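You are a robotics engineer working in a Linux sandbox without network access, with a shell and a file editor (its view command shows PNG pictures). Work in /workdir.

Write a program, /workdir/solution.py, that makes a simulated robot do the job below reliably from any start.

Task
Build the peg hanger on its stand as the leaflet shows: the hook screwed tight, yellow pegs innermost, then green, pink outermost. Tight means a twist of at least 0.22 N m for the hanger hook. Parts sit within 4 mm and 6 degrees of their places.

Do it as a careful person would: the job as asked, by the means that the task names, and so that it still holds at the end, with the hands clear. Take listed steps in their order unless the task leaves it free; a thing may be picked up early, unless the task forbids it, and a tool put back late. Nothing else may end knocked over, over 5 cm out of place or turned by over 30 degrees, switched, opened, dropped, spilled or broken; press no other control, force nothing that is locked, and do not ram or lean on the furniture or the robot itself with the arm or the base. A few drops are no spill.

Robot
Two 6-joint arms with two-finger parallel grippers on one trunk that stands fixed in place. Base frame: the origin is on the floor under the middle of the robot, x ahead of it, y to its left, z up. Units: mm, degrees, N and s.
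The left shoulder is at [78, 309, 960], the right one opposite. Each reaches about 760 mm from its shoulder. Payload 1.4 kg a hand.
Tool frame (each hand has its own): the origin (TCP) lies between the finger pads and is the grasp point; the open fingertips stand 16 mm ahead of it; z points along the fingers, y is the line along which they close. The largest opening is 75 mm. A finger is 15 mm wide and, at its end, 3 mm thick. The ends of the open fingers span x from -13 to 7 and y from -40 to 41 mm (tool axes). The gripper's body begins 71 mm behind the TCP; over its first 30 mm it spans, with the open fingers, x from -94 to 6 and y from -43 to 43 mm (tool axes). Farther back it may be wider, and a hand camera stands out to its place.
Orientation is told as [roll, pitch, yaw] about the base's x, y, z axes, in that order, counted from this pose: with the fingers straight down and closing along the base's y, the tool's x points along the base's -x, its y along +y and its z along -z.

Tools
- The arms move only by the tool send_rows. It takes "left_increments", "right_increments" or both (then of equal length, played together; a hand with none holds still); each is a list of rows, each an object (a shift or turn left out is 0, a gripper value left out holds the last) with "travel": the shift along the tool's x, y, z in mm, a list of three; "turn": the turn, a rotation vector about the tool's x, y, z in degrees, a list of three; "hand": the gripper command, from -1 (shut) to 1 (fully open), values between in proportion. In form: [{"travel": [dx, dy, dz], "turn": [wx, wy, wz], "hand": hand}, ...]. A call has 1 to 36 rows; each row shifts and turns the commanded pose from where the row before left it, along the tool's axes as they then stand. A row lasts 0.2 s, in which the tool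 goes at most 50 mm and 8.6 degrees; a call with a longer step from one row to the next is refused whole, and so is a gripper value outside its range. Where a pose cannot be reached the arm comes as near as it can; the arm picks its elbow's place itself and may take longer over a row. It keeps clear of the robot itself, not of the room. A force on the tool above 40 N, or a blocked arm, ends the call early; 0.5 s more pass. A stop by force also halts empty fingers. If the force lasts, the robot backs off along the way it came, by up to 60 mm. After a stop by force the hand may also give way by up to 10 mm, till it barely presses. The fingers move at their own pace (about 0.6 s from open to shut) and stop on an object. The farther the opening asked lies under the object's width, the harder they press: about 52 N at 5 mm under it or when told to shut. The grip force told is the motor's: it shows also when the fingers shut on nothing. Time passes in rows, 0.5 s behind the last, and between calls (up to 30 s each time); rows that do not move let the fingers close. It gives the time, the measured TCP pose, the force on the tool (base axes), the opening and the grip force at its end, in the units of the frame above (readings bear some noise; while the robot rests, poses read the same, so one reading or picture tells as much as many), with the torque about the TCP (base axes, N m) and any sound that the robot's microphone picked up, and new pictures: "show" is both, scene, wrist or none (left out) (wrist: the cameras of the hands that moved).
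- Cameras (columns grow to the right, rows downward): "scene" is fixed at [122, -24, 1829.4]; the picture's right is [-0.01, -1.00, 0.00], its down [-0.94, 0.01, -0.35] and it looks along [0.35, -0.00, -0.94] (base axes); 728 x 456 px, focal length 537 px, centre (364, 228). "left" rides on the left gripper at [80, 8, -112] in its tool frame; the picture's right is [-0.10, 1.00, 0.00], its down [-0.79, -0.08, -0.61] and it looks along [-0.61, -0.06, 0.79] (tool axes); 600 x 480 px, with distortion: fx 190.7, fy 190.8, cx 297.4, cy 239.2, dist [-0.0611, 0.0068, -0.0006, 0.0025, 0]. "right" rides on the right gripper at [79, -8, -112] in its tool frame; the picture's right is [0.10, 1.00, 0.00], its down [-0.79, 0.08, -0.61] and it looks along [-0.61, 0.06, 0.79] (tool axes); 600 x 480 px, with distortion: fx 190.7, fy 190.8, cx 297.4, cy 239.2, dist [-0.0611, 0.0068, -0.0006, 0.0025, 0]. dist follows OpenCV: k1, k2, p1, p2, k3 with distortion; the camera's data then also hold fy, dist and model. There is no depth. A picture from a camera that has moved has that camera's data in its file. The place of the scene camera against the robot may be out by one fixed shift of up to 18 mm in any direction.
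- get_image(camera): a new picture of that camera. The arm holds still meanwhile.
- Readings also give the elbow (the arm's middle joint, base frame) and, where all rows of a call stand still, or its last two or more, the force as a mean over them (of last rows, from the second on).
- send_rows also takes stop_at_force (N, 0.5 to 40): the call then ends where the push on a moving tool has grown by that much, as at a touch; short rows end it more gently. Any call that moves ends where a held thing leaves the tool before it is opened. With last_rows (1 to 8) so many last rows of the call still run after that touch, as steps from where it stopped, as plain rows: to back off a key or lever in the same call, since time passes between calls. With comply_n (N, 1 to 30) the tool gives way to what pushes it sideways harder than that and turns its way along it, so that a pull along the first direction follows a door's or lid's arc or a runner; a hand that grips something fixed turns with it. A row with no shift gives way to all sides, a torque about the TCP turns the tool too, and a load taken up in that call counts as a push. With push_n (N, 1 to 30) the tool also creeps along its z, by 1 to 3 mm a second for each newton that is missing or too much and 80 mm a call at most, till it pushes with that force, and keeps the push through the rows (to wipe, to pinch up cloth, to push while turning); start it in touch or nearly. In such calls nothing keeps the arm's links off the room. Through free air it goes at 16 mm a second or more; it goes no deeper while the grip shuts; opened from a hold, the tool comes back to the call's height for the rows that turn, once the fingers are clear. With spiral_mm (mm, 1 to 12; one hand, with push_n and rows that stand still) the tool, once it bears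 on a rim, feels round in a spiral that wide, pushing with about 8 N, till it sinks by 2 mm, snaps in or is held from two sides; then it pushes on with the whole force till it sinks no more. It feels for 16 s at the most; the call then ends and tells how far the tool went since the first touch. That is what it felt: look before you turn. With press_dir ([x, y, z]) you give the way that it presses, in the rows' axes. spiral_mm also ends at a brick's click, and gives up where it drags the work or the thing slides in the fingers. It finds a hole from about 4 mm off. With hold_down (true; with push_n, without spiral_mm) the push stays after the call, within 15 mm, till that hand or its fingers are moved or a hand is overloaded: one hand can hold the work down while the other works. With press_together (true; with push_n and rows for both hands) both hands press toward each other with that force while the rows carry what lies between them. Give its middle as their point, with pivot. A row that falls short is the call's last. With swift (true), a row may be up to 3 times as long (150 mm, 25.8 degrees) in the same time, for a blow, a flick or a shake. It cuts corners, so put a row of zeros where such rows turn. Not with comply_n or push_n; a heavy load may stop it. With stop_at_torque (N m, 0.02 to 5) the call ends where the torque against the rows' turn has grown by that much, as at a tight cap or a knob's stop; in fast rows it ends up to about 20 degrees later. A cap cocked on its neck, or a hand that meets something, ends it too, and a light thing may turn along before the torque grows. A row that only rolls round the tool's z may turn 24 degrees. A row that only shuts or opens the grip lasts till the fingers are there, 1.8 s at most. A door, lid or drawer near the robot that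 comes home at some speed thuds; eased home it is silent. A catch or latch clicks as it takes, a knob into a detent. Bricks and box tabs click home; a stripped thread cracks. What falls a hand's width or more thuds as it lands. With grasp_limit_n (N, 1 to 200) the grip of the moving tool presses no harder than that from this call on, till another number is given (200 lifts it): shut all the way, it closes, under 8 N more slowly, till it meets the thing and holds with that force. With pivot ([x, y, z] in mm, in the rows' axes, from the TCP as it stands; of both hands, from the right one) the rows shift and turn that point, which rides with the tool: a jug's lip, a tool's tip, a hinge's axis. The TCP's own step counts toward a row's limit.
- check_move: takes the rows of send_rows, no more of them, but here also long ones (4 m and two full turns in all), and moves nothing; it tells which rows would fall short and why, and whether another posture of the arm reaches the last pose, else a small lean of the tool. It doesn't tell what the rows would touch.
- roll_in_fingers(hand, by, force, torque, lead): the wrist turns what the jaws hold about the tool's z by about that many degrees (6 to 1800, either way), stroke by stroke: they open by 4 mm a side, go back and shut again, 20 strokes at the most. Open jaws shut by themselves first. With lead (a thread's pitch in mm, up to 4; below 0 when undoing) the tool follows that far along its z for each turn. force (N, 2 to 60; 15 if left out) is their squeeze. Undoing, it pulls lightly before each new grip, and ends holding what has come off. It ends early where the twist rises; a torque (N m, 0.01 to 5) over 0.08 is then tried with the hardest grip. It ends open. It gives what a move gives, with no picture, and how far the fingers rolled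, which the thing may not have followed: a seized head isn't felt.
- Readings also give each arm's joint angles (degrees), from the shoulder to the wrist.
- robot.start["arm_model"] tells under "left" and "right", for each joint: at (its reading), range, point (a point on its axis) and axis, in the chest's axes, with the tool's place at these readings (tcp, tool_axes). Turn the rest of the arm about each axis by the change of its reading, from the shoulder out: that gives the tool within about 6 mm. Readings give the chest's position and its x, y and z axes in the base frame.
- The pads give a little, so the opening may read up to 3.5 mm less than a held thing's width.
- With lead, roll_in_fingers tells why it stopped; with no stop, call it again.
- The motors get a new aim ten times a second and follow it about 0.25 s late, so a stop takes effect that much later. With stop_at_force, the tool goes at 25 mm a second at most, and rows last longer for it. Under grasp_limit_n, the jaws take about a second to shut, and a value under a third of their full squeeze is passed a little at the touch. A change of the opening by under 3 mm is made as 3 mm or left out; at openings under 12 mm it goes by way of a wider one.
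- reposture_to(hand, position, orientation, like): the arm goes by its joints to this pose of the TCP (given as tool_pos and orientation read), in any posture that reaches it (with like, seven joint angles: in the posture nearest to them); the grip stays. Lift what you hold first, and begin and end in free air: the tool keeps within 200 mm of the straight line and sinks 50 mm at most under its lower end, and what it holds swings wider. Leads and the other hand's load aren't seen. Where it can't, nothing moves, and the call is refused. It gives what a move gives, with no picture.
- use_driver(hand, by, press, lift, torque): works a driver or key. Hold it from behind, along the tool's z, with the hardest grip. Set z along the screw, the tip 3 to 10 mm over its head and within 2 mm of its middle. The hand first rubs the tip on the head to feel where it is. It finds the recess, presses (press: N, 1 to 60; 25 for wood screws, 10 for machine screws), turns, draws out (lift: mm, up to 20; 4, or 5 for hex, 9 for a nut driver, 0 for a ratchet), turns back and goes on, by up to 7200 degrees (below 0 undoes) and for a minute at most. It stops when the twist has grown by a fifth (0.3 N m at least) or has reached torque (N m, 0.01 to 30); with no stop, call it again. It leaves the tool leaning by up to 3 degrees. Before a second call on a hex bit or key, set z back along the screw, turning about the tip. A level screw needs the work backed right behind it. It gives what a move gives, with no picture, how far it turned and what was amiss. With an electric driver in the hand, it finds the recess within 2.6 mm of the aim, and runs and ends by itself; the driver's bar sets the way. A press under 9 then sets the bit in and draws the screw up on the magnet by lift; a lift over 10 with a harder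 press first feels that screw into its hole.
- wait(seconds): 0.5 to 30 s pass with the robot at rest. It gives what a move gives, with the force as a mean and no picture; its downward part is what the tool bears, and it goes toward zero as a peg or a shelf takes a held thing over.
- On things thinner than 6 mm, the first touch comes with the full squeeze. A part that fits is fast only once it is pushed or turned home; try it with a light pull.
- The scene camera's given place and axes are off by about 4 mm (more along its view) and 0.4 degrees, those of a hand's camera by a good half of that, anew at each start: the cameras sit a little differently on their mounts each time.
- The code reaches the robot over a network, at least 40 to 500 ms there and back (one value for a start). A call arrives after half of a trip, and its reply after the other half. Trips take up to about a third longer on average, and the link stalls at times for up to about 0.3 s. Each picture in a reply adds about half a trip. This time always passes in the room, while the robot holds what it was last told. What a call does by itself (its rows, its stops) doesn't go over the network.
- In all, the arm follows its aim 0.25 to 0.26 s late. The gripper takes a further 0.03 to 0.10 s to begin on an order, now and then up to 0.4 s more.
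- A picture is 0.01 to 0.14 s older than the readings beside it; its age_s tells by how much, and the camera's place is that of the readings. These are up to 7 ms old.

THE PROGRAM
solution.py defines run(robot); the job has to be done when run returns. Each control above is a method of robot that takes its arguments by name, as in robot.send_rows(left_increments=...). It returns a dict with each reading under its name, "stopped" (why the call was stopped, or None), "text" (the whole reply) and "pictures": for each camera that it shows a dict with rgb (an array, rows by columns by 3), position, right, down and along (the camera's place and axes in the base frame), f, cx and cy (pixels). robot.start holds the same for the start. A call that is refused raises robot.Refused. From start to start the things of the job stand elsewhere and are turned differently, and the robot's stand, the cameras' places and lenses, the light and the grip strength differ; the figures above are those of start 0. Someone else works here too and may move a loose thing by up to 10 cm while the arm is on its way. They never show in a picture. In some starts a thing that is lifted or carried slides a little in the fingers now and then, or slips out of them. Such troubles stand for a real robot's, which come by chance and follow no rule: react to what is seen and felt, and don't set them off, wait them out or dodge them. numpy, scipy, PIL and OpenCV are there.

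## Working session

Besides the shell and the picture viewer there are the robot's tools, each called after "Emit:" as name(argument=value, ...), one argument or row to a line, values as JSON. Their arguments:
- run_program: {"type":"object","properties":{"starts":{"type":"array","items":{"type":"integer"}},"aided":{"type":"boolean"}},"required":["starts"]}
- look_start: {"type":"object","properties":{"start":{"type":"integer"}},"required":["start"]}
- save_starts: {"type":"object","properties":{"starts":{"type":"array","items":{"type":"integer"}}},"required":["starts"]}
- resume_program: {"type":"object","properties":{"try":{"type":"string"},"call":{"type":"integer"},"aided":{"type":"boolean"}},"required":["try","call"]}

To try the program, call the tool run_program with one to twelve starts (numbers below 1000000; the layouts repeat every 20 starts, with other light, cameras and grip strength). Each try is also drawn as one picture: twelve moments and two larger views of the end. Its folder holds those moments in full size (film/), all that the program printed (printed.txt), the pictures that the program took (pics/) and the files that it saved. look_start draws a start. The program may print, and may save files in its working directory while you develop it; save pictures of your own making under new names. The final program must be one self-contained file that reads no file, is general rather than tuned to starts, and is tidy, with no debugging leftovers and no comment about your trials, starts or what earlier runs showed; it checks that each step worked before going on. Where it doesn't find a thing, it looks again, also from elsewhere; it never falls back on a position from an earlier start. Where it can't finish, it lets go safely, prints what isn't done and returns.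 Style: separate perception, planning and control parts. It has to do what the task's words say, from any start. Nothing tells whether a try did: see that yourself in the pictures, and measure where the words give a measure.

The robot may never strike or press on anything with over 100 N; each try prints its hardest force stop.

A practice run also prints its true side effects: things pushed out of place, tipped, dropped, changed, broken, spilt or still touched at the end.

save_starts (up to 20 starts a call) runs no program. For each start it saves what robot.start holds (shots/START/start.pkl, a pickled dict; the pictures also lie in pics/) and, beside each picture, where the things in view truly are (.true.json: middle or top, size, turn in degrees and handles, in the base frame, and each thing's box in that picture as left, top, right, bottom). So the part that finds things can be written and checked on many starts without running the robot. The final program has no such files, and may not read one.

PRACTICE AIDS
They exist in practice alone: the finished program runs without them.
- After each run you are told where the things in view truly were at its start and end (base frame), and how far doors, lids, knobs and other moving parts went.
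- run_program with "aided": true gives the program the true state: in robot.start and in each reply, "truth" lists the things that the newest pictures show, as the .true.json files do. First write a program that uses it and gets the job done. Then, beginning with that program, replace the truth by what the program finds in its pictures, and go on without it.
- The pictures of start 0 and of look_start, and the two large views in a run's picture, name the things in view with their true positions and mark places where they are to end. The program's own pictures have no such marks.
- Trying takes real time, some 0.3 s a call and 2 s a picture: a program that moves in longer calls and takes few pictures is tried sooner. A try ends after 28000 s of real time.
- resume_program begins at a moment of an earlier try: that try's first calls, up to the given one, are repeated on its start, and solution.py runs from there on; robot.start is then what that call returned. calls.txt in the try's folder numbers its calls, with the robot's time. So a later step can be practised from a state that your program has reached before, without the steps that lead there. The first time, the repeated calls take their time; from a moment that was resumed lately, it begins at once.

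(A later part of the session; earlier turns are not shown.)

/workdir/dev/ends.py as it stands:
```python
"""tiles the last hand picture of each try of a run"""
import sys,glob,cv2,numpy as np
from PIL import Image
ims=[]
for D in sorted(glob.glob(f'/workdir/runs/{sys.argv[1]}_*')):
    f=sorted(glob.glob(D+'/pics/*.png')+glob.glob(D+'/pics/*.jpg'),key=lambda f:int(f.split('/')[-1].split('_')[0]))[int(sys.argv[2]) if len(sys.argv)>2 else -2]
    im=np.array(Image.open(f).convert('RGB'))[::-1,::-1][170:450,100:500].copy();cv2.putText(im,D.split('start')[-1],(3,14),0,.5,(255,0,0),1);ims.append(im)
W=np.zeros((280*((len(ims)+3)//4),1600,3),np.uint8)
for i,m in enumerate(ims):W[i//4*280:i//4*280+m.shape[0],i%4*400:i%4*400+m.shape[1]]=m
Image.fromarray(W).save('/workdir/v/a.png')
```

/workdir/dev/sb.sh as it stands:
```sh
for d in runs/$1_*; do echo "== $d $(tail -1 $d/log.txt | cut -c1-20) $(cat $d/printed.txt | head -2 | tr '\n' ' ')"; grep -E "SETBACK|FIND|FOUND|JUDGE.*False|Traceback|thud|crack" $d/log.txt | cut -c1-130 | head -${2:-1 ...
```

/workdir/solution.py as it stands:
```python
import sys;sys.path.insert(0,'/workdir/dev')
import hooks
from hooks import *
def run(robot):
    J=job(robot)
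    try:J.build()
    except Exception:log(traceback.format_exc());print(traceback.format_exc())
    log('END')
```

Emit:
run_program(
  starts=[145,148,149,150,151,152,153,154,155,156,157,158],
)

```text
start 145: the program ran to its end; ended at 2144 s after 791 calls; force stops 0; side effects: none; picture: runs/046_start145/film.png
truly, at the start (base frame, mm): hanger hub middle [651.0, 237.0, 765.0], turned -115.0 degrees; hanger arm middle [398.0, 186.0, 761.0], turned -54.0 degrees; hanger arm middle [438.0, 216.0, 761.0], turned -54.0 degrees; hanger arm middle [479.0, 245.0, 761.0], turned -54.0 degrees; hanger arm middle [519.0, 275.0, 761.0], turned -54.0 degrees; hanging peg middle [510.0, -369.0, 797.0], turned -90.0 degrees; hanging peg middle [460.0, -231.0, 797.0], turned -90.0 degrees; hanging peg middle [460.0, -369.0, 797.0], turned -90.0 degrees; hanging peg middle [560.0, -369.0, 797.0], turned -90.0 degrees; hanging peg middle [460.0, -323.0, 797.0], turned -90.0 degrees; hanging peg middle [510.0, -277.0, 797.0], turned -90.0 degrees; hanging peg middle [560.0, -231.0, 797.0], turned -90.0 degrees; hanging peg middle [510.0, -231.0, 797.0], turned -90.0 degrees; hanging peg middle [560.0, -277.0, 797.0], turned -90.0 degrees; hanging peg middle [560.0, -323.0, 797.0], turned -90.0 degrees; hanging peg middle [460.0, -277.0, 797.0], turned -90.0 degrees
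truly, at the end (base frame, mm): hanger hub middle [535.0, 0.0, 850.0], turned -134.0 degrees; hanger arm middle [596.0, 64.0, 848.0], turned 46.0 degrees; hanger arm middle [474.0, -63.0, 848.0], turned -134.0 degrees; hanger arm middle [471.0, 61.0, 848.0], turned 137.0 degrees; hanger arm middle [598.0, -61.0, 848.0], turned -44.0 degrees; hanging peg middle [584.0, -48.0, 830.0], turned -69.0 degrees; hanging peg middle [582.0, 50.0, 830.0], turned -87.0 degrees; hanging peg middle [485.0, 47.0, 830.0], turned -115.0 degrees; hanging peg middle [488.0, -49.0, 830.0], turned -120.0 degrees; hanging peg middle [612.0, -75.0, 830.0], turned -11.0 degrees; hanging peg middle [456.0, 74.0, 830.0], turned -9.0 degrees; hanging peg middle [461.0, -77.0, 830.0], turned -75.0 degrees; hanging peg middle [610.0, 78.0, 830.0], turned -133.0 degrees; hanging peg middle [432.0, -107.0, 830.0], turned -73.0 degrees; hanging peg middle [640.0, -103.0, 830.0], turned -105.0 degrees; hanging peg middle [637.0, 107.0, 830.0], turned -100.0 degrees

start 148: the program ran to its end; ended at 2143 s after 764 calls; force stops 0; side effects: none; picture: runs/046_start148/film.png
truly, at the start (base frame, mm): hanger hub middle [698.0, 226.0, 765.0], turned -108.0 degrees; hanger arm middle [379.0, 240.0, 761.0], turned -67.0 degrees; hanger arm middle [425.0, 260.0, 761.0], turned -67.0 degrees; hanger arm middle [471.0, 279.0, 761.0], turned -67.0 degrees; hanger arm middle [517.0, 299.0, 761.0], turned -67.0 degrees; hanging peg middle [510.0, -369.0, 797.0], turned -90.0 degrees; hanging peg middle [460.0, -231.0, 797.0], turned -90.0 degrees; hanging peg middle [460.0, -369.0, 797.0], turned -90.0 degrees; hanging peg middle [560.0, -369.0, 797.0], turned -90.0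 degrees; hanging peg middle [460.0, -323.0, 797.0], turned -90.0 degrees; hanging peg middle [510.0, -277.0, 797.0], turned -90.0 degrees; hanging peg middle [560.0, -231.0, 797.0], turned -90.0 degrees; hanging peg middle [510.0, -231.0, 797.0], turned -90.0 degrees; hanging peg middle [560.0, -277.0, 797.0], turned -90.0 degrees; hanging peg middle [560.0, -323.0, 797.0], turned -90.0 degrees; hanging peg middle [460.0, -277.0, 797.0], turned -90.0 degrees
truly, at the end (base frame, mm): hanger hub middle [535.0, 0.0, 850.0], turned -133.0 degrees; hanger arm middle [596.0, 63.0, 848.0], turned 46.0 degrees; hanger arm middle [474.0, -63.0, 848.0], turned -134.0 degrees; hanger arm middle [599.0, -60.0, 848.0], turned -43.0 degrees; hanger arm middle [472.0, 61.0, 848.0], turned 136.0 degrees; hanging peg middle [585.0, -46.0, 830.0], turned -92.0 degrees; hanging peg middle [583.0, 49.0, 830.0], turned -89.0 degrees; hanging peg middle [486.0, 47.0, 830.0], turned -61.0 degrees; hanging peg middle [488.0, -49.0, 830.0], turned -124.0 degrees; hanging peg middle [614.0, -74.0, 830.0], turned -12.0 degrees; hanging peg middle [458.0, 75.0, 830.0], turned -13.0 degrees; hanging peg middle [460.0, -78.0, 830.0], turned -59.0 degrees; hanging peg middle [609.0, 78.0, 830.0], turned -117.0 degrees; hanging peg middle [433.0, -108.0, 830.0], turned -58.0 degrees; hanging peg middle [428.0, 102.0, 830.0], turned -42.0 degrees; hanging peg middle [638.0, 106.0, 830.0], turned -103.0 degrees

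start 149: the program ran to its end; ended at 2235 s after 839 calls; force stops 0; side effects: none; picture: runs/046_start149/film.png
truly, at the start (base frame, mm): hanger hub middle [718.0, 238.0, 765.0], turned -112.0 degrees; hanger arm middle [402.0, 309.0, 761.0], turned -117.0 degrees; hanger arm middle [446.0, 286.0, 761.0], turned -117.0 degrees; hanger arm middle [491.0, 263.0, 761.0], turned -117.0 degrees; hanger arm middle [535.0, 240.0, 761.0], turned -117.0 degrees; hanging peg middle [510.0, -369.0, 797.0], turned -90.0 degrees; hanging peg middle [460.0, -231.0, 797.0], turned -90.0 degrees; hanging peg middle [460.0, -369.0, 797.0], turned -90.0 degrees; hanging peg middle [560.0, -369.0, 797.0], turned -90.0 degrees; hanging peg middle [460.0, -323.0, 797.0], turned -90.0 degrees; hanging peg middle [510.0, -277.0, 797.0], turned -90.0 degrees; hanging peg middle [560.0, -231.0, 797.0], turned -90.0 degrees; hanging peg middle [510.0, -231.0, 797.0], turned -90.0 degrees; hanging peg middle [560.0, -277.0, 797.0], turned -90.0 degrees; hanging peg middle [560.0, -323.0, 797.0], turned -90.0 degrees; hanging peg middle [460.0, -277.0, 797.0], turned -90.0 degrees
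truly, at the end (base frame, mm): hanger hub middle [535.0, 0.0, 850.0], turned -134.0 degrees; hanger arm middle [474.0, -63.0, 848.0], turned -134.0 degrees; hanger arm middle [598.0, -62.0, 848.0], turned -44.0 degrees; hanger arm middle [472.0, 61.0, 848.0], turned 136.0 degrees; hanger arm middle [597.0, 63.0, 848.0], turned 46.0 degrees; hanging peg middle [486.0, 47.0, 830.0], turned -134.0 degrees; hanging peg middle [583.0, 49.0, 830.0], turned -87.0 degrees; hanging peg middle [488.0, -48.0, 830.0], turned -91.0 degrees; hanging peg middle [584.0, -48.0, 830.0], turned -92.0 degrees; hanging peg middle [460.0, -78.0, 830.0], turned -74.0 degrees; hanging peg middle [458.0, 76.0, 830.0], turned -13.0 degrees; hanging peg middle [613.0, -76.0, 830.0], turned -56.0 degrees; hanging peg middle [611.0, 77.0, 830.0], turned -104.0 degrees; hanging peg middle [430.0, 103.0, 830.0], turned -62.0 degrees; hanging peg middle [641.0, -104.0, 830.0], turned -136.0 degrees; hanging peg middle [639.0, 106.0, 830.0], turned -91.0 degrees

start 150: the program ran to its end; ended at 2098 s after 760 calls; force stops 0; side effects: none; picture: runs/046_start150/film.png
truly, at the start (base frame, mm): hanger hub middle [536.0, 104.0, 765.0], turned -84.0 degrees; hanger arm middle [394.0, 306.0, 761.0], turned -85.0 degrees; hanger arm middle [444.0, 310.0, 761.0], turned -85.0 degrees; hanger arm middle [493.0, 314.0, 761.0], turned -85.0 degrees; hanger arm middle [543.0, 318.0, 761.0], turned -85.0 degrees; hanging peg middle [510.0, -369.0, 797.0], turned -90.0 degrees; hanging peg middle [460.0, -231.0, 797.0], turned -90.0 degrees; hanging peg middle [460.0, -369.0, 797.0], turned -90.0 degrees; hanging peg middle [560.0, -369.0, 797.0], turned -90.0 degrees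; hanging peg middle [460.0, -323.0, 797.0], turned -90.0 degrees; hanging peg middle [510.0, -277.0, 797.0], turned -90.0 degrees; hanging peg middle [560.0, -231.0, 797.0], turned -90.0 degrees; hanging peg middle [510.0, -231.0, 797.0], turned -90.0 degrees; hanging peg middle [560.0, -277.0, 797.0], turned -90.0 degrees; hanging peg middle [560.0, -323.0, 797.0], turned -90.0 degrees; hanging peg middle [460.0, -277.0, 797.0], turned -90.0 degrees
truly, at the end (base frame, mm): hanger hub middle [535.0, 0.0, 850.0], turned -44.0 degrees; hanger arm middle [596.0, 63.0, 848.0], turned 46.0 degrees; hanger arm middle [473.0, -63.0, 848.0], turned -134.0 degrees; hanger arm middle [471.0, 61.0, 848.0], turned 136.0 degrees; hanger arm middle [597.0, -62.0, 848.0], turned -45.0 degrees; hanging peg middle [584.0, -48.0, 830.0], turned -76.0 degrees; hanging peg middle [583.0, 48.0, 830.0], turned -91.0 degrees; hanging peg middle [486.0, 48.0, 830.0], turned -72.0 degrees; hanging peg middle [487.0, -49.0, 830.0], turned -123.0 degrees; hanging peg middle [457.0, 75.0, 830.0], turned -88.0 degrees; hanging peg middle [612.0, -75.0, 830.0], turned -120.0 degrees; hanging peg middle [459.0, -77.0, 830.0], turned -60.0 degrees; hanging peg middle [610.0, 78.0, 830.0], turned -100.0 degrees; hanging peg middle [640.0, -103.0, 830.0], turned -3.0 degrees; hanging peg middle [432.0, -106.0, 830.0], turned -150.0 degrees; hanging peg middle [638.0, 106.0, 830.0], turned -88.0 degrees

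start 151: the program ran to its end; ended at 2078 s after 773 calls; force stops 0; side effects: none; picture: runs/046_start151/film.png
truly, at the start (base frame, mm): hanger hub middle [596.0, 220.0, 765.0], turned -91.0 degrees; hanger arm middle [361.0, 341.0, 761.0], turned -93.0 degrees; hanger arm middle [411.0, 339.0, 761.0], turned -93.0 degrees; hanger arm middle [461.0, 337.0, 761.0], turned -93.0 degrees; hanger arm middle [511.0, 334.0, 761.0], turned -93.0 degrees; hanging peg middle [510.0, -369.0, 797.0], turned -90.0 degrees; hanging peg middle [460.0, -231.0, 797.0], turned -90.0 degrees; hanging peg middle [460.0, -369.0, 797.0], turned -90.0 degrees; hanging peg middle [560.0, -369.0, 797.0], turned -90.0 degrees; hanging peg middle [460.0, -323.0, 797.0], turned -90.0 degrees; hanging peg middle [510.0, -277.0, 797.0], turned -90.0 degrees; hanging peg middle [560.0, -231.0, 797.0], turned -90.0 degrees; hanging peg middle [510.0, -231.0, 797.0], turned -90.0 degrees; hanging peg middle [560.0, -277.0, 797.0], turned -90.0 degrees; hanging peg middle [560.0, -323.0, 797.0], turned -90.0 degrees; hanging peg middle [460.0, -277.0, 797.0], turned -90.0 degrees
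truly, at the end (base frame, mm): hanger hub middle [535.0, 0.0, 850.0], turned -134.0 degrees; hanger arm middle [472.0, 61.0, 848.0], turned 136.0 degrees; hanger arm middle [597.0, 63.0, 848.0], turned 45.0 degrees; hanger arm middle [473.0, -62.0, 848.0], turned -135.0 degrees; hanger arm middle [597.0, -62.0, 848.0], turned -45.0 degrees; hanging peg middle [584.0, -48.0, 830.0], turned -90.0 degrees; hanging peg middle [584.0, 49.0, 830.0], turned -88.0 degrees; hanging peg middle [486.0, 47.0, 830.0], turned -73.0 degrees; hanging peg middle [487.0, -48.0, 830.0], turned -125.0 degrees; hanging peg middle [458.0, 76.0, 830.0], turned -75.0 degrees; hanging peg middle [458.0, -76.0, 830.0], turned -44.0 degrees; hanging peg middle [612.0, -77.0, 830.0], turned -152.0 degrees; hanging peg middle [611.0, 77.0, 830.0], turned -106.0 degrees; hanging peg middle [431.0, -105.0, 830.0], turned -132.0 degrees; hanging peg middle [640.0, -104.0, 830.0], turned -121.0 degrees; hanging peg middle [640.0, 105.0, 830.0], turned -109.0 degrees

start 152: the program ran to its end; ended at 1927 s after 718 calls; force stops 0; side effects: none; picture: runs/046_start152/film.png
truly, at the start (base frame, mm): hanger hub middle [653.0, 266.0, 765.0], turned -107.0 degrees; hanger arm middle [397.0, 194.0, 761.0], turned -88.0 degrees; hanger arm middle [447.0, 196.0, 761.0], turned -88.0 degrees; hanger arm middle [497.0, 198.0, 761.0], turned -88.0 degrees; hanger arm middle [547.0, 200.0, 761.0], turned -88.0 degrees; hanging peg middle [510.0, -369.0, 797.0], turned -90.0 degrees; hanging peg middle [460.0, -231.0, 797.0], turned -90.0 degrees; hanging peg middle [460.0, -369.0, 797.0], turned -90.0 degrees; hanging peg middle [560.0, -369.0, 797.0], turned -90.0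 degrees; hanging peg middle [460.0, -323.0, 797.0], turned -90.0 degrees; hanging peg middle [510.0, -277.0, 797.0], turned -90.0 degrees; hanging peg middle [560.0, -231.0, 797.0], turned -90.0 degrees; hanging peg middle [510.0, -231.0, 797.0], turned -90.0 degrees; hanging peg middle [560.0, -277.0, 797.0], turned -90.0 degrees; hanging peg middle [560.0, -323.0, 797.0], turned -90.0 degrees; hanging peg middle [460.0, -277.0, 797.0], turned -90.0 degrees
truly, at the end (base frame, mm): hanger hub middle [535.0, 0.0, 850.0], turned -134.0 degrees; hanger arm middle [474.0, -63.0, 848.0], turned -134.0 degrees; hanger arm middle [598.0, -62.0, 848.0], turned -45.0 degrees; hanger arm middle [471.0, 61.0, 848.0], turned 136.0 degrees; hanger arm middle [596.0, 63.0, 848.0], turned 46.0 degrees; hanging peg middle [583.0, -48.0, 830.0], turned -63.0 degrees; hanging peg middle [582.0, 49.0, 830.0], turned -90.0 degrees; hanging peg middle [485.0, 47.0, 830.0], turned -72.0 degrees; hanging peg middle [487.0, -48.0, 830.0], turned -120.0 degrees; hanging peg middle [612.0, -76.0, 830.0], turned -58.0 degrees; hanging peg middle [457.0, 75.0, 830.0], turned -105.0 degrees; hanging peg middle [460.0, -78.0, 830.0], turned -77.0 degrees; hanging peg middle [611.0, 78.0, 830.0], turned -102.0 degrees; hanging peg middle [640.0, -104.0, 830.0], turned -88.0 degrees; hanging peg middle [432.0, -107.0, 830.0], turned -134.0 degrees; hanging peg middle [637.0, 107.0, 830.0], turned -103.0 degrees

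start 153: the program ran to its end; ended at 1959 s after 714 calls; force stops 0; side effects: none; picture: runs/046_start153/film.png
truly, at the start (base frame, mm): hanger hub middle [691.0, 239.0, 765.0], turned -93.0 degrees; hanger arm middle [400.0, 203.0, 761.0], turned -74.0 degrees; hanger arm middle [448.0, 217.0, 761.0], turned -74.0 degrees; hanger arm middle [496.0, 231.0, 761.0], turned -74.0 degrees; hanger arm middle [544.0, 245.0, 761.0], turned -74.0 degrees; hanging peg middle [510.0, -369.0, 797.0], turned -90.0 degrees; hanging peg middle [460.0, -231.0, 797.0], turned -90.0 degrees; hanging peg middle [460.0, -369.0, 797.0], turned -90.0 degrees; hanging peg middle [560.0, -369.0, 797.0], turned -90.0 degrees; hanging peg middle [460.0, -323.0, 797.0], turned -90.0 degrees; hanging peg middle [510.0, -277.0, 797.0], turned -90.0 degrees; hanging peg middle [560.0, -231.0, 797.0], turned -90.0 degrees; hanging peg middle [510.0, -231.0, 797.0], turned -90.0 degrees; hanging peg middle [560.0, -277.0, 797.0], turned -90.0 degrees; hanging peg middle [560.0, -323.0, 797.0], turned -90.0 degrees; hanging peg middle [460.0, -277.0, 797.0], turned -90.0 degrees
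truly, at the end (base frame, mm): hanger hub middle [535.0, 0.0, 850.0], turned -135.0 degrees; hanger arm middle [473.0, -62.0, 848.0], turned -135.0 degrees; hanger arm middle [597.0, -63.0, 848.0], turned -45.0 degrees; hanger arm middle [597.0, 62.0, 848.0], turned 45.0 degrees; hanger arm middle [472.0, 61.0, 848.0], turned 136.0 degrees; hanging peg middle [583.0, -49.0, 830.0], turned -90.0 degrees; hanging peg middle [584.0, 47.0, 830.0], turned -93.0 degrees; hanging peg middle [486.0, -49.0, 830.0], turned -83.0 degrees; hanging peg middle [486.0, 48.0, 830.0], turned -58.0 degrees; hanging peg middle [459.0, -76.0, 830.0], turned -26.0 degrees; hanging peg middle [611.0, -77.0, 830.0], turned -106.0 degrees; hanging peg middle [457.0, 76.0, 830.0], turned -105.0 degrees; hanging peg middle [612.0, 75.0, 830.0], turned -105.0 degrees; hanging peg middle [428.0, 104.0, 830.0], turned -76.0 degrees; hanging peg middle [639.0, -106.0, 830.0], turned -137.0 degrees; hanging peg middle [640.0, 103.0, 830.0], turned -91.0 degrees

start 154: the program ran to its end; ended at 2151 s after 756 calls; force stops 0; side effects: none; picture: runs/046_start154/film.png
truly, at the start (base frame, mm): hanger hub middle [695.0, 260.0, 765.0], turned -82.0 degrees; hanger arm middle [384.0, 160.0, 761.0], turned -67.0 degrees; hanger arm middle [430.0, 180.0, 761.0], turned -67.0 degrees; hanger arm middle [477.0, 199.0, 761.0], turned -67.0 degrees; hanger arm middle [523.0, 218.0, 761.0], turned -67.0 degrees; hanging peg middle [510.0, -369.0, 797.0], turned -90.0 degrees; hanging peg middle [460.0, -231.0, 797.0], turned -90.0 degrees; hanging peg middle [460.0, -369.0, 797.0], turned -90.0 degrees; hanging peg middle [560.0, -369.0, 797.0], turned -90.0 degrees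; hanging peg middle [460.0, -323.0, 797.0], turned -90.0 degrees; hanging peg middle [510.0, -277.0, 797.0], turned -90.0 degrees; hanging peg middle [560.0, -231.0, 797.0], turned -90.0 degrees; hanging peg middle [510.0, -231.0, 797.0], turned -90.0 degrees; hanging peg middle [560.0, -277.0, 797.0], turned -90.0 degrees; hanging peg middle [560.0, -323.0, 797.0], turned -90.0 degrees; hanging peg middle [460.0, -277.0, 797.0], turned -90.0 degrees
truly, at the end (base frame, mm): hanger hub middle [535.0, 0.0, 850.0], turned -134.0 degrees; hanger arm middle [474.0, -63.0, 848.0], turned -134.0 degrees; hanger arm middle [598.0, -62.0, 848.0], turned -45.0 degrees; hanger arm middle [597.0, 63.0, 848.0], turned 46.0 degrees; hanger arm middle [472.0, 61.0, 848.0], turned 136.0 degrees; hanging peg middle [584.0, -48.0, 830.0], turned -77.0 degrees; hanging peg middle [584.0, 49.0, 830.0], turned -93.0 degrees; hanging peg middle [487.0, 47.0, 830.0], turned -75.0 degrees; hanging peg middle [488.0, -48.0, 830.0], turned -89.0 degrees; hanging peg middle [457.0, 75.0, 830.0], turned -28.0 degrees; hanging peg middle [612.0, -76.0, 830.0], turned -107.0 degrees; hanging peg middle [460.0, -77.0, 830.0], turned -57.0 degrees; hanging peg middle [611.0, 78.0, 830.0], turned -103.0 degrees; hanging peg middle [432.0, -106.0, 830.0], turned -118.0 degrees; hanging peg middle [641.0, -105.0, 830.0], turned -91.0 degrees; hanging peg middle [639.0, 107.0, 830.0], turned -104.0 degrees

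start 155: the program ran to its end; ended at 2373 s after 746 calls; force stops 0; side effects: none; picture: runs/046_start155/film.png
truly, at the start (base frame, mm): hanger hub middle [660.0, 101.0, 765.0], turned -94.0 degrees; hanger arm middle [416.0, 307.0, 761.0], turned -103.0 degrees; hanger arm middle [465.0, 295.0, 761.0], turned -103.0 degrees; hanger arm middle [514.0, 284.0, 761.0], turned -103.0 degrees; hanger arm middle [562.0, 273.0, 761.0], turned -103.0 degrees; hanging peg middle [510.0, -369.0, 797.0], turned -90.0 degrees; hanging peg middle [460.0, -231.0, 797.0], turned -90.0 degrees; hanging peg middle [460.0, -369.0, 797.0], turned -90.0 degrees; hanging peg middle [560.0, -369.0, 797.0], turned -90.0 degrees; hanging peg middle [460.0, -323.0, 797.0], turned -90.0 degrees; hanging peg middle [510.0, -277.0, 797.0], turned -90.0 degrees; hanging peg middle [560.0, -231.0, 797.0], turned -90.0 degrees; hanging peg middle [510.0, -231.0, 797.0], turned -90.0 degrees; hanging peg middle [560.0, -277.0, 797.0], turned -90.0 degrees; hanging peg middle [560.0, -323.0, 797.0], turned -90.0 degrees; hanging peg middle [460.0, -277.0, 797.0], turned -90.0 degrees
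truly, at the end (base frame, mm): hanger hub middle [535.0, 0.0, 850.0], turned -136.0 degrees; hanger arm middle [474.0, 63.0, 848.0], turned 134.0 degrees; hanger arm middle [599.0, 60.0, 848.0], turned 44.0 degrees; hanger arm middle [595.0, -64.0, 848.0], turned -47.0 degrees; hanger arm middle [471.0, -60.0, 848.0], turned -137.0 degrees; hanging peg middle [582.0, -50.0, 830.0], turned -91.0 degrees; hanging peg middle [584.0, 46.0, 830.0], turned -87.0 degrees; hanging peg middle [485.0, -46.0, 830.0], turned -75.0 degrees; hanging peg middle [488.0, 49.0, 830.0], turned -61.0 degrees; hanging peg middle [456.0, -73.0, 830.0], turned -91.0 degrees; hanging peg middle [460.0, 78.0, 830.0], turned -29.0 degrees; hanging peg middle [609.0, -79.0, 830.0], turned -108.0 degrees; hanging peg middle [614.0, 75.0, 830.0], turned -121.0 degrees; hanging peg middle [432.0, 106.0, 830.0], turned -57.0 degrees; hanging peg middle [637.0, -109.0, 830.0], turned -140.0 degrees; hanging peg middle [642.0, 102.0, 830.0], turned -89.0 degrees

start 156: the program ran to its end; ended at 2396 s after 804 calls; force stops 0; side effects: none; picture: runs/046_start156/film.png
truly, at the start (base frame, mm): hanger hub middle [549.0, 135.0, 765.0], turned -90.0 degrees; hanger arm middle [404.0, 348.0, 761.0], turned -110.0 degrees; hanger arm middle [451.0, 331.0, 761.0], turned -110.0 degrees; hanger arm middle [499.0, 315.0, 761.0], turned -110.0 degrees; hanger arm middle [546.0, 298.0, 761.0], turned -110.0 degrees; hanging peg middle [510.0, -369.0, 797.0], turned -90.0 degrees; hanging peg middle [460.0, -231.0, 797.0], turned -90.0 degrees; hanging peg middle [460.0, -369.0, 797.0], turned -90.0 degrees; hanging peg middle [560.0, -369.0, 797.0], turned -90.0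 degrees; hanging peg middle [460.0, -323.0, 797.0], turned -90.0 degrees; hanging peg middle [510.0, -277.0, 797.0], turned -90.0 degrees; hanging peg middle [560.0, -231.0, 797.0], turned -90.0 degrees; hanging peg middle [510.0, -231.0, 797.0], turned -90.0 degrees; hanging peg middle [560.0, -277.0, 797.0], turned -90.0 degrees; hanging peg middle [560.0, -323.0, 797.0], turned -90.0 degrees; hanging peg middle [460.0, -277.0, 797.0], turned -90.0 degrees
truly, at the end (base frame, mm): hanger hub middle [535.0, 0.0, 850.0], turned -135.0 degrees; hanger arm middle [597.0, -63.0, 848.0], turned -45.0 degrees; hanger arm middle [472.0, -62.0, 848.0], turned -135.0 degrees; hanger arm middle [598.0, 61.0, 848.0], turned 44.0 degrees; hanger arm middle [473.0, 62.0, 848.0], turned 135.0 degrees; hanging peg middle [583.0, -48.0, 830.0], turned -79.0 degrees; hanging peg middle [583.0, 48.0, 830.0], turned -88.0 degrees; hanging peg middle [486.0, -47.0, 830.0], turned -88.0 degrees; hanging peg middle [486.0, 48.0, 830.0], turned -11.0 degrees; hanging peg middle [457.0, -76.0, 830.0], turned -72.0 degrees; hanging peg middle [611.0, -76.0, 830.0], turned -78.0 degrees; hanging peg middle [458.0, 77.0, 830.0], turned -90.0 degrees; hanging peg middle [612.0, 76.0, 830.0], turned -106.0 degrees; hanging peg middle [639.0, -106.0, 830.0], turned -90.0 degrees; hanging peg middle [431.0, 105.0, 830.0], turned -74.0 degrees; hanging peg middle [641.0, 103.0, 830.0], turned -90.0 degrees

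start 157: the program ran to its end; ended at 2036 s after 759 calls; force stops 0; side effects: none; picture: runs/046_start157/film.png
truly, at the start (base frame, mm): hanger hub middle [782.0, 181.0, 765.0], turned -89.0 degrees; hanger arm middle [372.0, 231.0, 761.0], turned -111.0 degrees; hanger arm middle [418.0, 213.0, 761.0], turned -111.0 degrees; hanger arm middle [465.0, 195.0, 761.0], turned -111.0 degrees; hanger arm middle [512.0, 177.0, 761.0], turned -111.0 degrees; hanging peg middle [510.0, -369.0, 797.0], turned -90.0 degrees; hanging peg middle [460.0, -231.0, 797.0], turned -90.0 degrees; hanging peg middle [460.0, -369.0, 797.0], turned -90.0 degrees; hanging peg middle [560.0, -369.0, 797.0], turned -90.0 degrees; hanging peg middle [460.0, -323.0, 797.0], turned -90.0 degrees; hanging peg middle [510.0, -277.0, 797.0], turned -90.0 degrees; hanging peg middle [560.0, -231.0, 797.0], turned -90.0 degrees; hanging peg middle [510.0, -231.0, 797.0], turned -90.0 degrees; hanging peg middle [560.0, -277.0, 797.0], turned -90.0 degrees; hanging peg middle [560.0, -323.0, 797.0], turned -90.0 degrees; hanging peg middle [460.0, -277.0, 797.0], turned -90.0 degrees
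truly, at the end (base frame, mm): hanger hub middle [535.0, 0.0, 850.0], turned -134.0 degrees; hanger arm middle [471.0, 61.0, 848.0], turned 136.0 degrees; hanger arm middle [596.0, 63.0, 848.0], turned 46.0 degrees; hanger arm middle [473.0, -63.0, 848.0], turned -134.0 degrees; hanger arm middle [598.0, -61.0, 848.0], turned -44.0 degrees; hanging peg middle [584.0, -47.0, 830.0], turned -89.0 degrees; hanging peg middle [583.0, 49.0, 830.0], turned -93.0 degrees; hanging peg middle [485.0, 47.0, 830.0], turned -75.0 degrees; hanging peg middle [488.0, -48.0, 830.0], turned -115.0 degrees; hanging peg middle [456.0, 75.0, 830.0], turned -91.0 degrees; hanging peg middle [613.0, -75.0, 830.0], turned -147.0 degrees; hanging peg middle [459.0, -77.0, 830.0], turned -66.0 degrees; hanging peg middle [610.0, 78.0, 830.0], turned -138.0 degrees; hanging peg middle [432.0, -106.0, 830.0], turned -126.0 degrees; hanging peg middle [641.0, -103.0, 830.0], turned -44.0 degrees; hanging peg middle [639.0, 106.0, 830.0], turned -107.0 degrees

start 158: the program ran to its end; ended at 2494 s after 816 calls; force stops 0; side effects: none; picture: runs/046_start158/film.png
truly, at the start (base frame, mm): hanger hub middle [626.0, 252.0, 765.0], turned -76.0 degrees; hanger arm middle [393.0, 287.0, 761.0], turned -108.0 degrees; hanger arm middle [440.0, 271.0, 761.0], turned -108.0 degrees; hanger arm middle [488.0, 255.0, 761.0], turned -108.0 degrees; hanger arm middle [535.0, 240.0, 761.0], turned -108.0 degrees; hanging peg middle [510.0, -369.0, 797.0], turned -90.0 degrees; hanging peg middle [460.0, -231.0, 797.0], turned -90.0 degrees; hanging peg middle [460.0, -369.0, 797.0], turned -90.0 degrees; hanging peg middle [560.0, -369.0, 797.0], turned -90.0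 degrees; hanging peg middle [460.0, -323.0, 797.0], turned -90.0 degrees; hanging peg middle [510.0, -277.0, 797.0], turned -90.0 degrees; hanging peg middle [560.0, -231.0, 797.0], turned -90.0 degrees; hanging peg middle [510.0, -231.0, 797.0], turned -90.0 degrees; hanging peg middle [560.0, -277.0, 797.0], turned -90.0 degrees; hanging peg middle [560.0, -323.0, 797.0], turned -90.0 degrees; hanging peg middle [460.0, -277.0, 797.0], turned -90.0 degrees
truly, at the end (base frame, mm): hanger hub middle [535.0, 0.0, 850.0], turned -135.0 degrees; hanger arm middle [597.0, -62.0, 848.0], turned -45.0 degrees; hanger arm middle [473.0, -63.0, 848.0], turned -135.0 degrees; hanger arm middle [597.0, 62.0, 848.0], turned 45.0 degrees; hanger arm middle [472.0, 61.0, 848.0], turned 136.0 degrees; hanging peg middle [584.0, -49.0, 830.0], turned -74.0 degrees; hanging peg middle [583.0, 48.0, 830.0], turned -92.0 degrees; hanging peg middle [487.0, 47.0, 830.0], turned -74.0 degrees; hanging peg middle [488.0, -49.0, 830.0], turned -90.0 degrees; hanging peg middle [457.0, 75.0, 830.0], turned -26.0 degrees; hanging peg middle [459.0, -77.0, 830.0], turned -103.0 degrees; hanging peg middle [612.0, -76.0, 830.0], turned -143.0 degrees; hanging peg middle [611.0, 76.0, 830.0], turned -99.0 degrees; hanging peg middle [429.0, 103.0, 830.0], turned -105.0 degrees; hanging peg middle [639.0, -105.0, 830.0], turned -121.0 degrees; hanging peg middle [640.0, 105.0, 830.0], turned -105.0 degrees
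```

```bash
cd /workdir; bash dev/sb.sh 046; for d in runs/046_*; do echo $d $(grep " pull " $d/log.txt | tail -2 | awk '{print $3}'); done; python3 dev/ends.py 046
```

```text
== runs/046_start145 [2144] END 
== runs/046_start148 [2143] END 
== runs/046_start149 [2234] END 
== runs/046_start150 [2098] END 
== runs/046_start151 [2078] END 
== runs/046_start152 [1927] END 
== runs/046_start153 [1959] END 
== runs/046_start154 [2150] END 
== runs/046_start155 [2373] END 
== runs/046_start156 [2395] END 
== runs/046_start157 [2035] END 
[1672] SETBACK the green peg is not in the fingers as it should be
== runs/046_start158 [2494] END 
runs/046_start145 0.56 0.66
runs/046_start148 0.47 0.56
runs/046_start149 0.44 0.59
runs/046_start150 0.45 0.53
runs/046_start151 0.45 0.58
runs/046_start152 0.43 0.59
runs/046_start153 0.41 0.52
runs/046_start154 0.48 0.49
runs/046_start155 0.42 0.52
runs/046_start156 0.48 0.57
runs/046_start157 0.44 0.52
runs/046_start158 0.48 0.54
```

View /workdir/v/a.png

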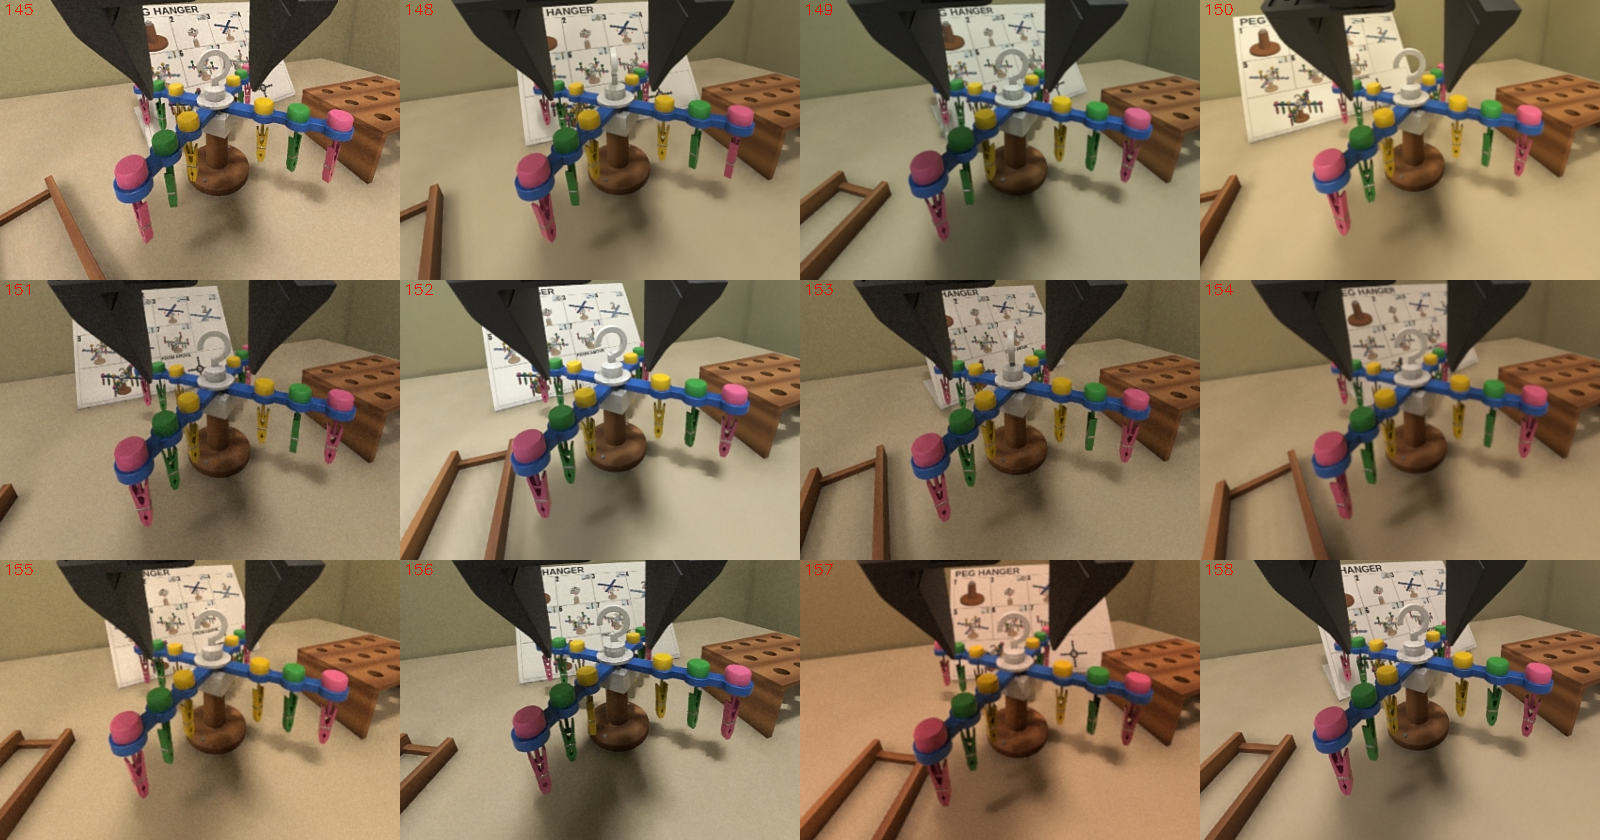

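```bash
cd /workdir; python3 dev/build.py; cp solution.py solution_046.py; python3 -m pyflakes solution.py 2>&1 | head; grep -nE "open\(|pickle|truth|import |print\(|LOG|TRACE|NOTE|DUMP|sleep" solution.py; sed -n 1,320p solution.py
```

```text
/workdir/solution.py 2431 lines; longest 139
python3.13: No module named pyflakes
6:import collections
7:import contextlib
8:import functools
9:import itertools
10:from dataclasses import dataclass, field
12:import cv2
13:import numpy as np
14:from scipy.spatial import ConvexHull, cKDTree
15:from scipy.spatial.transform import Rotation
1920:                print(f"Cannot {step.name}: {trouble or 'it does not come right'}.")
1927:            print("Not done:", step.name)
"""Builds the peg hanger on its stand: hub, four arms, hook, then the pegs by colour.

Lengths are in mm and angles in degrees.  A pose is a 4 x 4 matrix.  A twist is a shift
and a rotation vector, both along the outer frame's axes and about the body's own origin.
"""
import collections
import contextlib
import functools
import itertools
from dataclasses import dataclass, field

import cv2
import numpy as np
from scipy.spatial import ConvexHull, cKDTree
from scipy.spatial.transform import Rotation

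# ======================================================================================
# Geometry
# ======================================================================================

X, Y, Z = np.eye(3)
RAD = np.pi / 180


def rot(vector):
    return Rotation.from_rotvec(np.asarray(vector, float) * RAD).as_matrix()


def pose(rotation=np.eye(3), position=(0, 0, 0)):
    matrix = np.eye(4)
    matrix[:3, :3], matrix[:3, 3] = rotation, position
    return matrix


def at(x=0.0, y=0.0, z=0.0, yaw=0.0):
    return pose(rot(yaw * Z), (x, y, z))


def inverse(matrix):
    return pose(matrix[:3, :3].T, -matrix[:3, :3].T @ matrix[:3, 3])


def apply(matrix, points):
    return points @ matrix[:3, :3].T + matrix[:3, 3]


def nudge(matrix, twist):
    return pose(rot(twist[3:]) @ matrix[:3, :3], matrix[:3, 3] + twist[:3])


def shifted(matrix, shift):
    return pose(matrix[:3, :3], matrix[:3, 3] + shift)


def between(start, end):
    """The twist that takes start to end."""
    turn = Rotation.from_matrix(end[:3, :3] @ start[:3, :3].T).as_rotvec() / RAD
    return np.r_[end[:3, 3] - start[:3, 3], turn]


def carried(offset):
    """Maps a body's twist to the twist of a point fixed to it at this offset."""
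    matrix = np.eye(6)
    matrix[:3, 3:] = np.cross(np.eye(3), offset).T * RAD
    return matrix


def turned(matrix):
    """Maps a twist along a frame's own axes to the outer axes."""
    return np.kron(np.eye(2), matrix[:3, :3])


def norm(vectors):
    return np.linalg.norm(vectors, axis=-1)


def unit(vectors):
    return vectors / np.maximum(norm(vectors), 1e-9)[..., None]


def facing(direction, position=(0, 0, 0)):
    """A pose whose z axis is the given direction."""
    z = unit(np.asarray(direction, float))
    x = unit(np.cross(Y if abs(z[1]) < 0.9 else X, z))
    return pose(np.c_[x, np.cross(z, x), z], position)


def nearest_rotation(matrix):
    u, _, vt = np.linalg.svd(matrix)
    return u @ vt


def yaw_of(matrix):
    return np.arctan2(matrix[1, 0] - matrix[0, 1], matrix[0, 0] + matrix[1, 1]) / RAD


def swung(matrix, centre, angle):
    """The pose turned about an upright axis."""
    return at(*centre, angle) @ at(*-centre) @ matrix


def lean(matrix):
    """Degrees between a pose's z axis and the vertical."""
    return np.arccos(np.clip(matrix[2, 2], -1, 1)) / RAD


def dashes(start, end, step):
    """Points and tangents spread along a line."""
    count = max(1, int(norm(end - start) / step))
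    points = start + np.outer(np.arange(1, count + 1) / (count + 1), end - start)
    return points, np.tile(unit(end - start), (count, 1))


class Solid:
    """A convex solid: what lies behind all its planes, less its holes."""

    def __init__(self, corners, holes=()):
        self.corners, self.holes = np.asarray(corners, float), holes
        hull = ConvexHull(self.corners)
        self.planes = np.unique(hull.equations.round(5), axis=0)
        self.sharp, self.soft = [], []
        for facet, corner in itertools.product(range(len(hull.simplices)), range(3)):
            other = hull.neighbors[facet, corner]
            sides = hull.equations[[facet, other]]
            flatness = sides[0, :3] @ sides[1, :3]
            if other > facet and flatness < 0.9999:
                ends = self.corners[np.delete(hull.simplices[facet], corner)]
                (self.sharp if flatness < 0.9 else self.soft).append((ends, sides))

    def distance(self, points):
        return (points @ self.planes[:, :3].T + self.planes[:, 3]).max(-1)

    def span(self, eye, rays, grow):
        """Where along each ray it enters and leaves the solid."""
        slope = rays @ self.planes[:, :3].T
        slope[np.abs(slope) < 1e-9] = 1e-9
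        reach = (grow - self.planes[:, :3] @ eye - self.planes[:, 3]) / slope
        return np.where(slope < 0, reach, -1e9).max(1), np.where(slope > 0, reach, 1e9).min(1)

    def hides(self, eye, rays, grow):
        enter, leave = self.span(eye, rays, grow)
        enter, leave = np.maximum(enter, 0), np.minimum(leave, 1)
        hidden = leave > enter
        for hole in self.holes if hidden.any() else ():
            start, end = hole.span(eye, rays, 0.05 - grow)
            hidden &= (start > enter) | (end < leave)
        return hidden

    def creases(self, step):
        return [dashes(*ends, step) for ends, _ in self.sharp]

    def flanks(self, eye, step):
        """The soft edges along which the eye grazes the solid."""
        return [dashes(*ends, step) for ends, sides in self.soft if np.prod(sides[:, :3] @ eye + sides[:, 3]) < 0]


class Cylinder(Solid):
    def __init__(self, radius, bottom, top, frame=np.eye(4), holes=()):
        self.radius, self.ends, self.frame, self.holes = radius, (bottom, top), frame, holes
        self.origin, self.axis = frame[:3, 3], frame[:3, 2]
        level = self.axis @ self.origin
        self.planes = np.array([[*self.axis, -top - level], [*-self.axis, bottom + level]])
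        self.corners = np.vstack([points for points, _ in self.creases(radius / 3)])

    def across(self, vectors):
        return vectors - (vectors @ self.axis)[..., None] * self.axis

    def distance(self, points):
        return np.maximum(super().distance(points), norm(self.across(points - self.origin)) - self.radius)

    def span(self, eye, rays, grow):
        enter, leave = super().span(eye, rays, grow)
        eye, rays = self.across(eye - self.origin), self.across(rays)
        a, b = (rays ** 2).sum(1) + 1e-12, rays @ eye
        root = np.sqrt(np.maximum(b * b - a * (eye @ eye - (self.radius + grow) ** 2), 0))
        return np.maximum(enter, (-b - root) / a), np.minimum(leave, (-b + root) / a)

    def creases(self, step):
        count = max(12, int(2 * np.pi * self.radius / step))
        angle = (np.arange(count) + 0.5) * 2 * np.pi / count
        outward = np.c_[np.cos(angle), np.sin(angle), np.zeros(count)]
        for z in self.ends:
            yield apply(self.frame, self.radius * outward + z * Z), np.cross(Z, outward) @ self.frame[:3, :3].T

    def flanks(self, eye, step):
        """The two lines along which the eye grazes the cylinder."""
        toward = self.across(eye - self.origin)
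        angle = np.arccos(min(1, self.radius / (norm(toward) + 1e-9))) / RAD
        feet = self.origin + self.radius * rot(np.outer((-angle, angle), self.axis)) @ unit(toward)
        return [dashes(*(foot + z * self.axis for z in self.ends), step) for foot in feet]


def box(xs, ys, zs, frame=np.eye(4), holes=()):
    return Solid(apply(frame, np.array(list(itertools.product(xs, ys, zs)), float)), holes)


def cone(*levels):
    """A round solid from the radius at each of its heights."""
    return Solid([rot(yaw * Z) @ (radius, 0, z) for radius, z in levels for yaw in range(0, 360, 20)])


def both(half):
    return -half, half


class Body:
    """A union of solids, with its edges and clouds of points on and within it."""

    def __init__(self, solids, step=2.5):
        self.solids, self.step = solids, step
        self.corners = np.vstack([solid.corners for solid in solids])
        self.centre = (self.corners.min(0) + self.corners.max(0)) / 2
        self.radius = norm(self.corners - self.centre).max()

    def distance(self, points):
        """Roughly how far each point lies outside; holes count as filled."""
        return np.min([solid.distance(points) for solid in self.solids], axis=0)

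    def depth(self, points):
        return np.max([np.min([-solid.distance(points)] + [hole.distance(points) for hole in solid.holes], axis=0)
                       for solid in self.solids], axis=0)

    def hides(self, eye, points, grow):
        return np.any([solid.hides(eye, points - eye, grow) for solid in self.solids], axis=0)

    def sample(self):
        """Keeps those creases of the solids that are still creases of their union."""
        lines = [line for solid in self.solids for piece in (solid, *solid.holes) for line in piece.creases(self.step)]
        points, tangents = map(np.vstack, zip(*lines))
        u = unit(np.cross(tangents, (0.31, 0.53, 0.79)))
        angles = np.arange(24) * np.pi / 12
        filled = np.mean([self.depth(points + 0.3 * (np.cos(a) * u + np.sin(a) * np.cross(tangents, u))) > 0
                          for a in angles], axis=0)
        sharp = np.abs(np.abs(filled - 0.5) - 0.28) < 0.2
        self.edge_points, self.edge_tangents = points[sharp], tangents[sharp]
        grid = []
        for solid in self.solids:
            axes = [np.linspace(low + 0.01, high - 0.01, int((high - low) / (2 * self.step)) + 3)
                    for low, high in zip(solid.corners.min(0), solid.corners.max(0))]
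            grid.append(np.stack(np.meshgrid(*axes), -1).reshape(-1, 3))
        grid = np.vstack(grid)
        depth = self.depth(grid)
        self.cloud = np.vstack([self.edge_points, grid[(depth > 0) & (depth < 1.5 * self.step)]])
        self.core = np.random.default_rng(0).permutation(grid[depth > 0.8])[:60]
        return self

    def outline(self, eye):
        lines = [line for solid in self.solids for line in solid.flanks(eye, self.step)]
        return map(np.vstack, zip((self.edge_points, self.edge_tangents), *lines))


class Linkage:
    """Kinematics of one arm: a swivel, three parallel hinges and a two-axis wrist."""
    JOINTS = [0, 1, 3, 4, 5, 6]
    SQUARE = np.array([0.0, 0, 90, 0, 90, 0])
    STRAIGHT_ELBOW = 28.0

    def __init__(self, model, chest):
        self.limits = np.array(model["range"], float)[self.JOINTS]
        self.limits[2, 0] = self.STRAIGHT_ELBOW
        self.zero = np.array(model["at"])[self.JOINTS]
        self.points = np.array(model["point"])[self.JOINTS] + chest
        self.axes = unit(np.array(model["axis"])[self.JOINTS])
        self.tool = pose(nearest_rotation(np.array(model["tool_axes"]).T), np.array(model["tcp"]) + chest)
        tool, self.points, axes = self.chain(self.SQUARE)
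        self.zero, self.axes, self.tool = self.SQUARE, axes.round(), pose(tool[:3, :3].round(), tool[:3, 3])
        self.points[:, 1] = self.tool[1, 3] = self.points[:, 1].mean()
        self.points[4, 2] = self.points[5, 2] = self.points[3, 2]
        self.points[2, 0] = self.points[1, 0]
        self.base = self.points[0]
        self.signs = (self.axes * [-Z, Y, Y, Y, Z, -X]).sum(1)

    def chain(self, joints):
        """The tool's pose, and a point on and the direction of each joint's axis."""
        motion, points, axes = np.eye(4), [], []
        for point, axis, turn in zip(self.points, self.axes, rot(self.axes * (joints - self.zero)[:, None])):
            points.append(apply(motion, point))
            axes.append(motion[:3, :3] @ axis)
            motion = motion @ pose(turn, point - turn @ point)
        return motion @ self.tool, np.array(points), np.array(axes)

    def forward(self, joints):
        return self.chain(joints)[0]

    def jacobian(self, joints):
        tool, points, axes = self.chain(joints)
        return np.vstack([np.cross(axes, tool[:3, 3] - points).T * RAD, axes.T])

    def backward(self, tools):
        """Joint angles for one pose or many; beyond reach, the elbow's angle runs on below straight."""
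        base, shoulder, elbow, hinge, wrist, _ = self.points
        rotation = tools[..., :3, :3] @ self.tool[:3, :3].T
        centre = tools[..., :3, 3] + rotation @ (wrist - self.tool[:3, 3]) - base
        swivel = np.arctan2(centre[..., 1], centre[..., 0])
        cos, sin = np.cos(swivel)[..., None], np.sin(swivel)[..., None]
        radial = cos * rotation[..., 0, :] + sin * rotation[..., 1, :]
        sideways = cos * rotation[..., 1, :] - sin * rotation[..., 0, :]
        pitch = np.arctan2(-rotation[..., 2, 0], radial[..., 0])
        link = wrist[0] - hinge[0]
        out = norm(centre[..., :2]) - link * np.cos(pitch) - (shoulder - base)[0]
        up = centre[..., 2] + link * np.sin(pitch) - (shoulder - base)[2]
        upper, fore = norm(elbow - shoulder), norm(hinge - elbow)
        cosine = (out ** 2 + up ** 2 - upper ** 2 - fore ** 2) / (2 * upper * fore)
        bend = np.arccos(np.clip(cosine, -1, 1))
        raised = np.arctan2(out, up) - np.arctan2(fore * np.sin(bend), upper + fore * np.cos(bend))
        folded = bend + np.arcsin((hinge - elbow)[2] / fore) - np.maximum(cosine - 1, 0)
        angles = np.stack([-swivel, raised, folded, (pitch - raised - folded + 1.5 * np.pi) % (2 * np.pi) - np.pi,
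                           np.arccos(np.clip(-sideways[..., 0], -1, 1)),
                           np.arctan2(sideways[..., 2], sideways[..., 1])], -1) / RAD
        return self.SQUARE + self.signs * (angles - self.SQUARE)

    def within(self, joints, margin):
        return np.clip(joints, self.limits[:, 0] + margin, self.limits[:, 1] - margin)

    def room(self, joints):
        """Degrees left to the nearest joint limit."""
        return np.minimum(joints - self.limits[:, 0], self.limits[:, 1] - joints).min(-1)


# ======================================================================================
```

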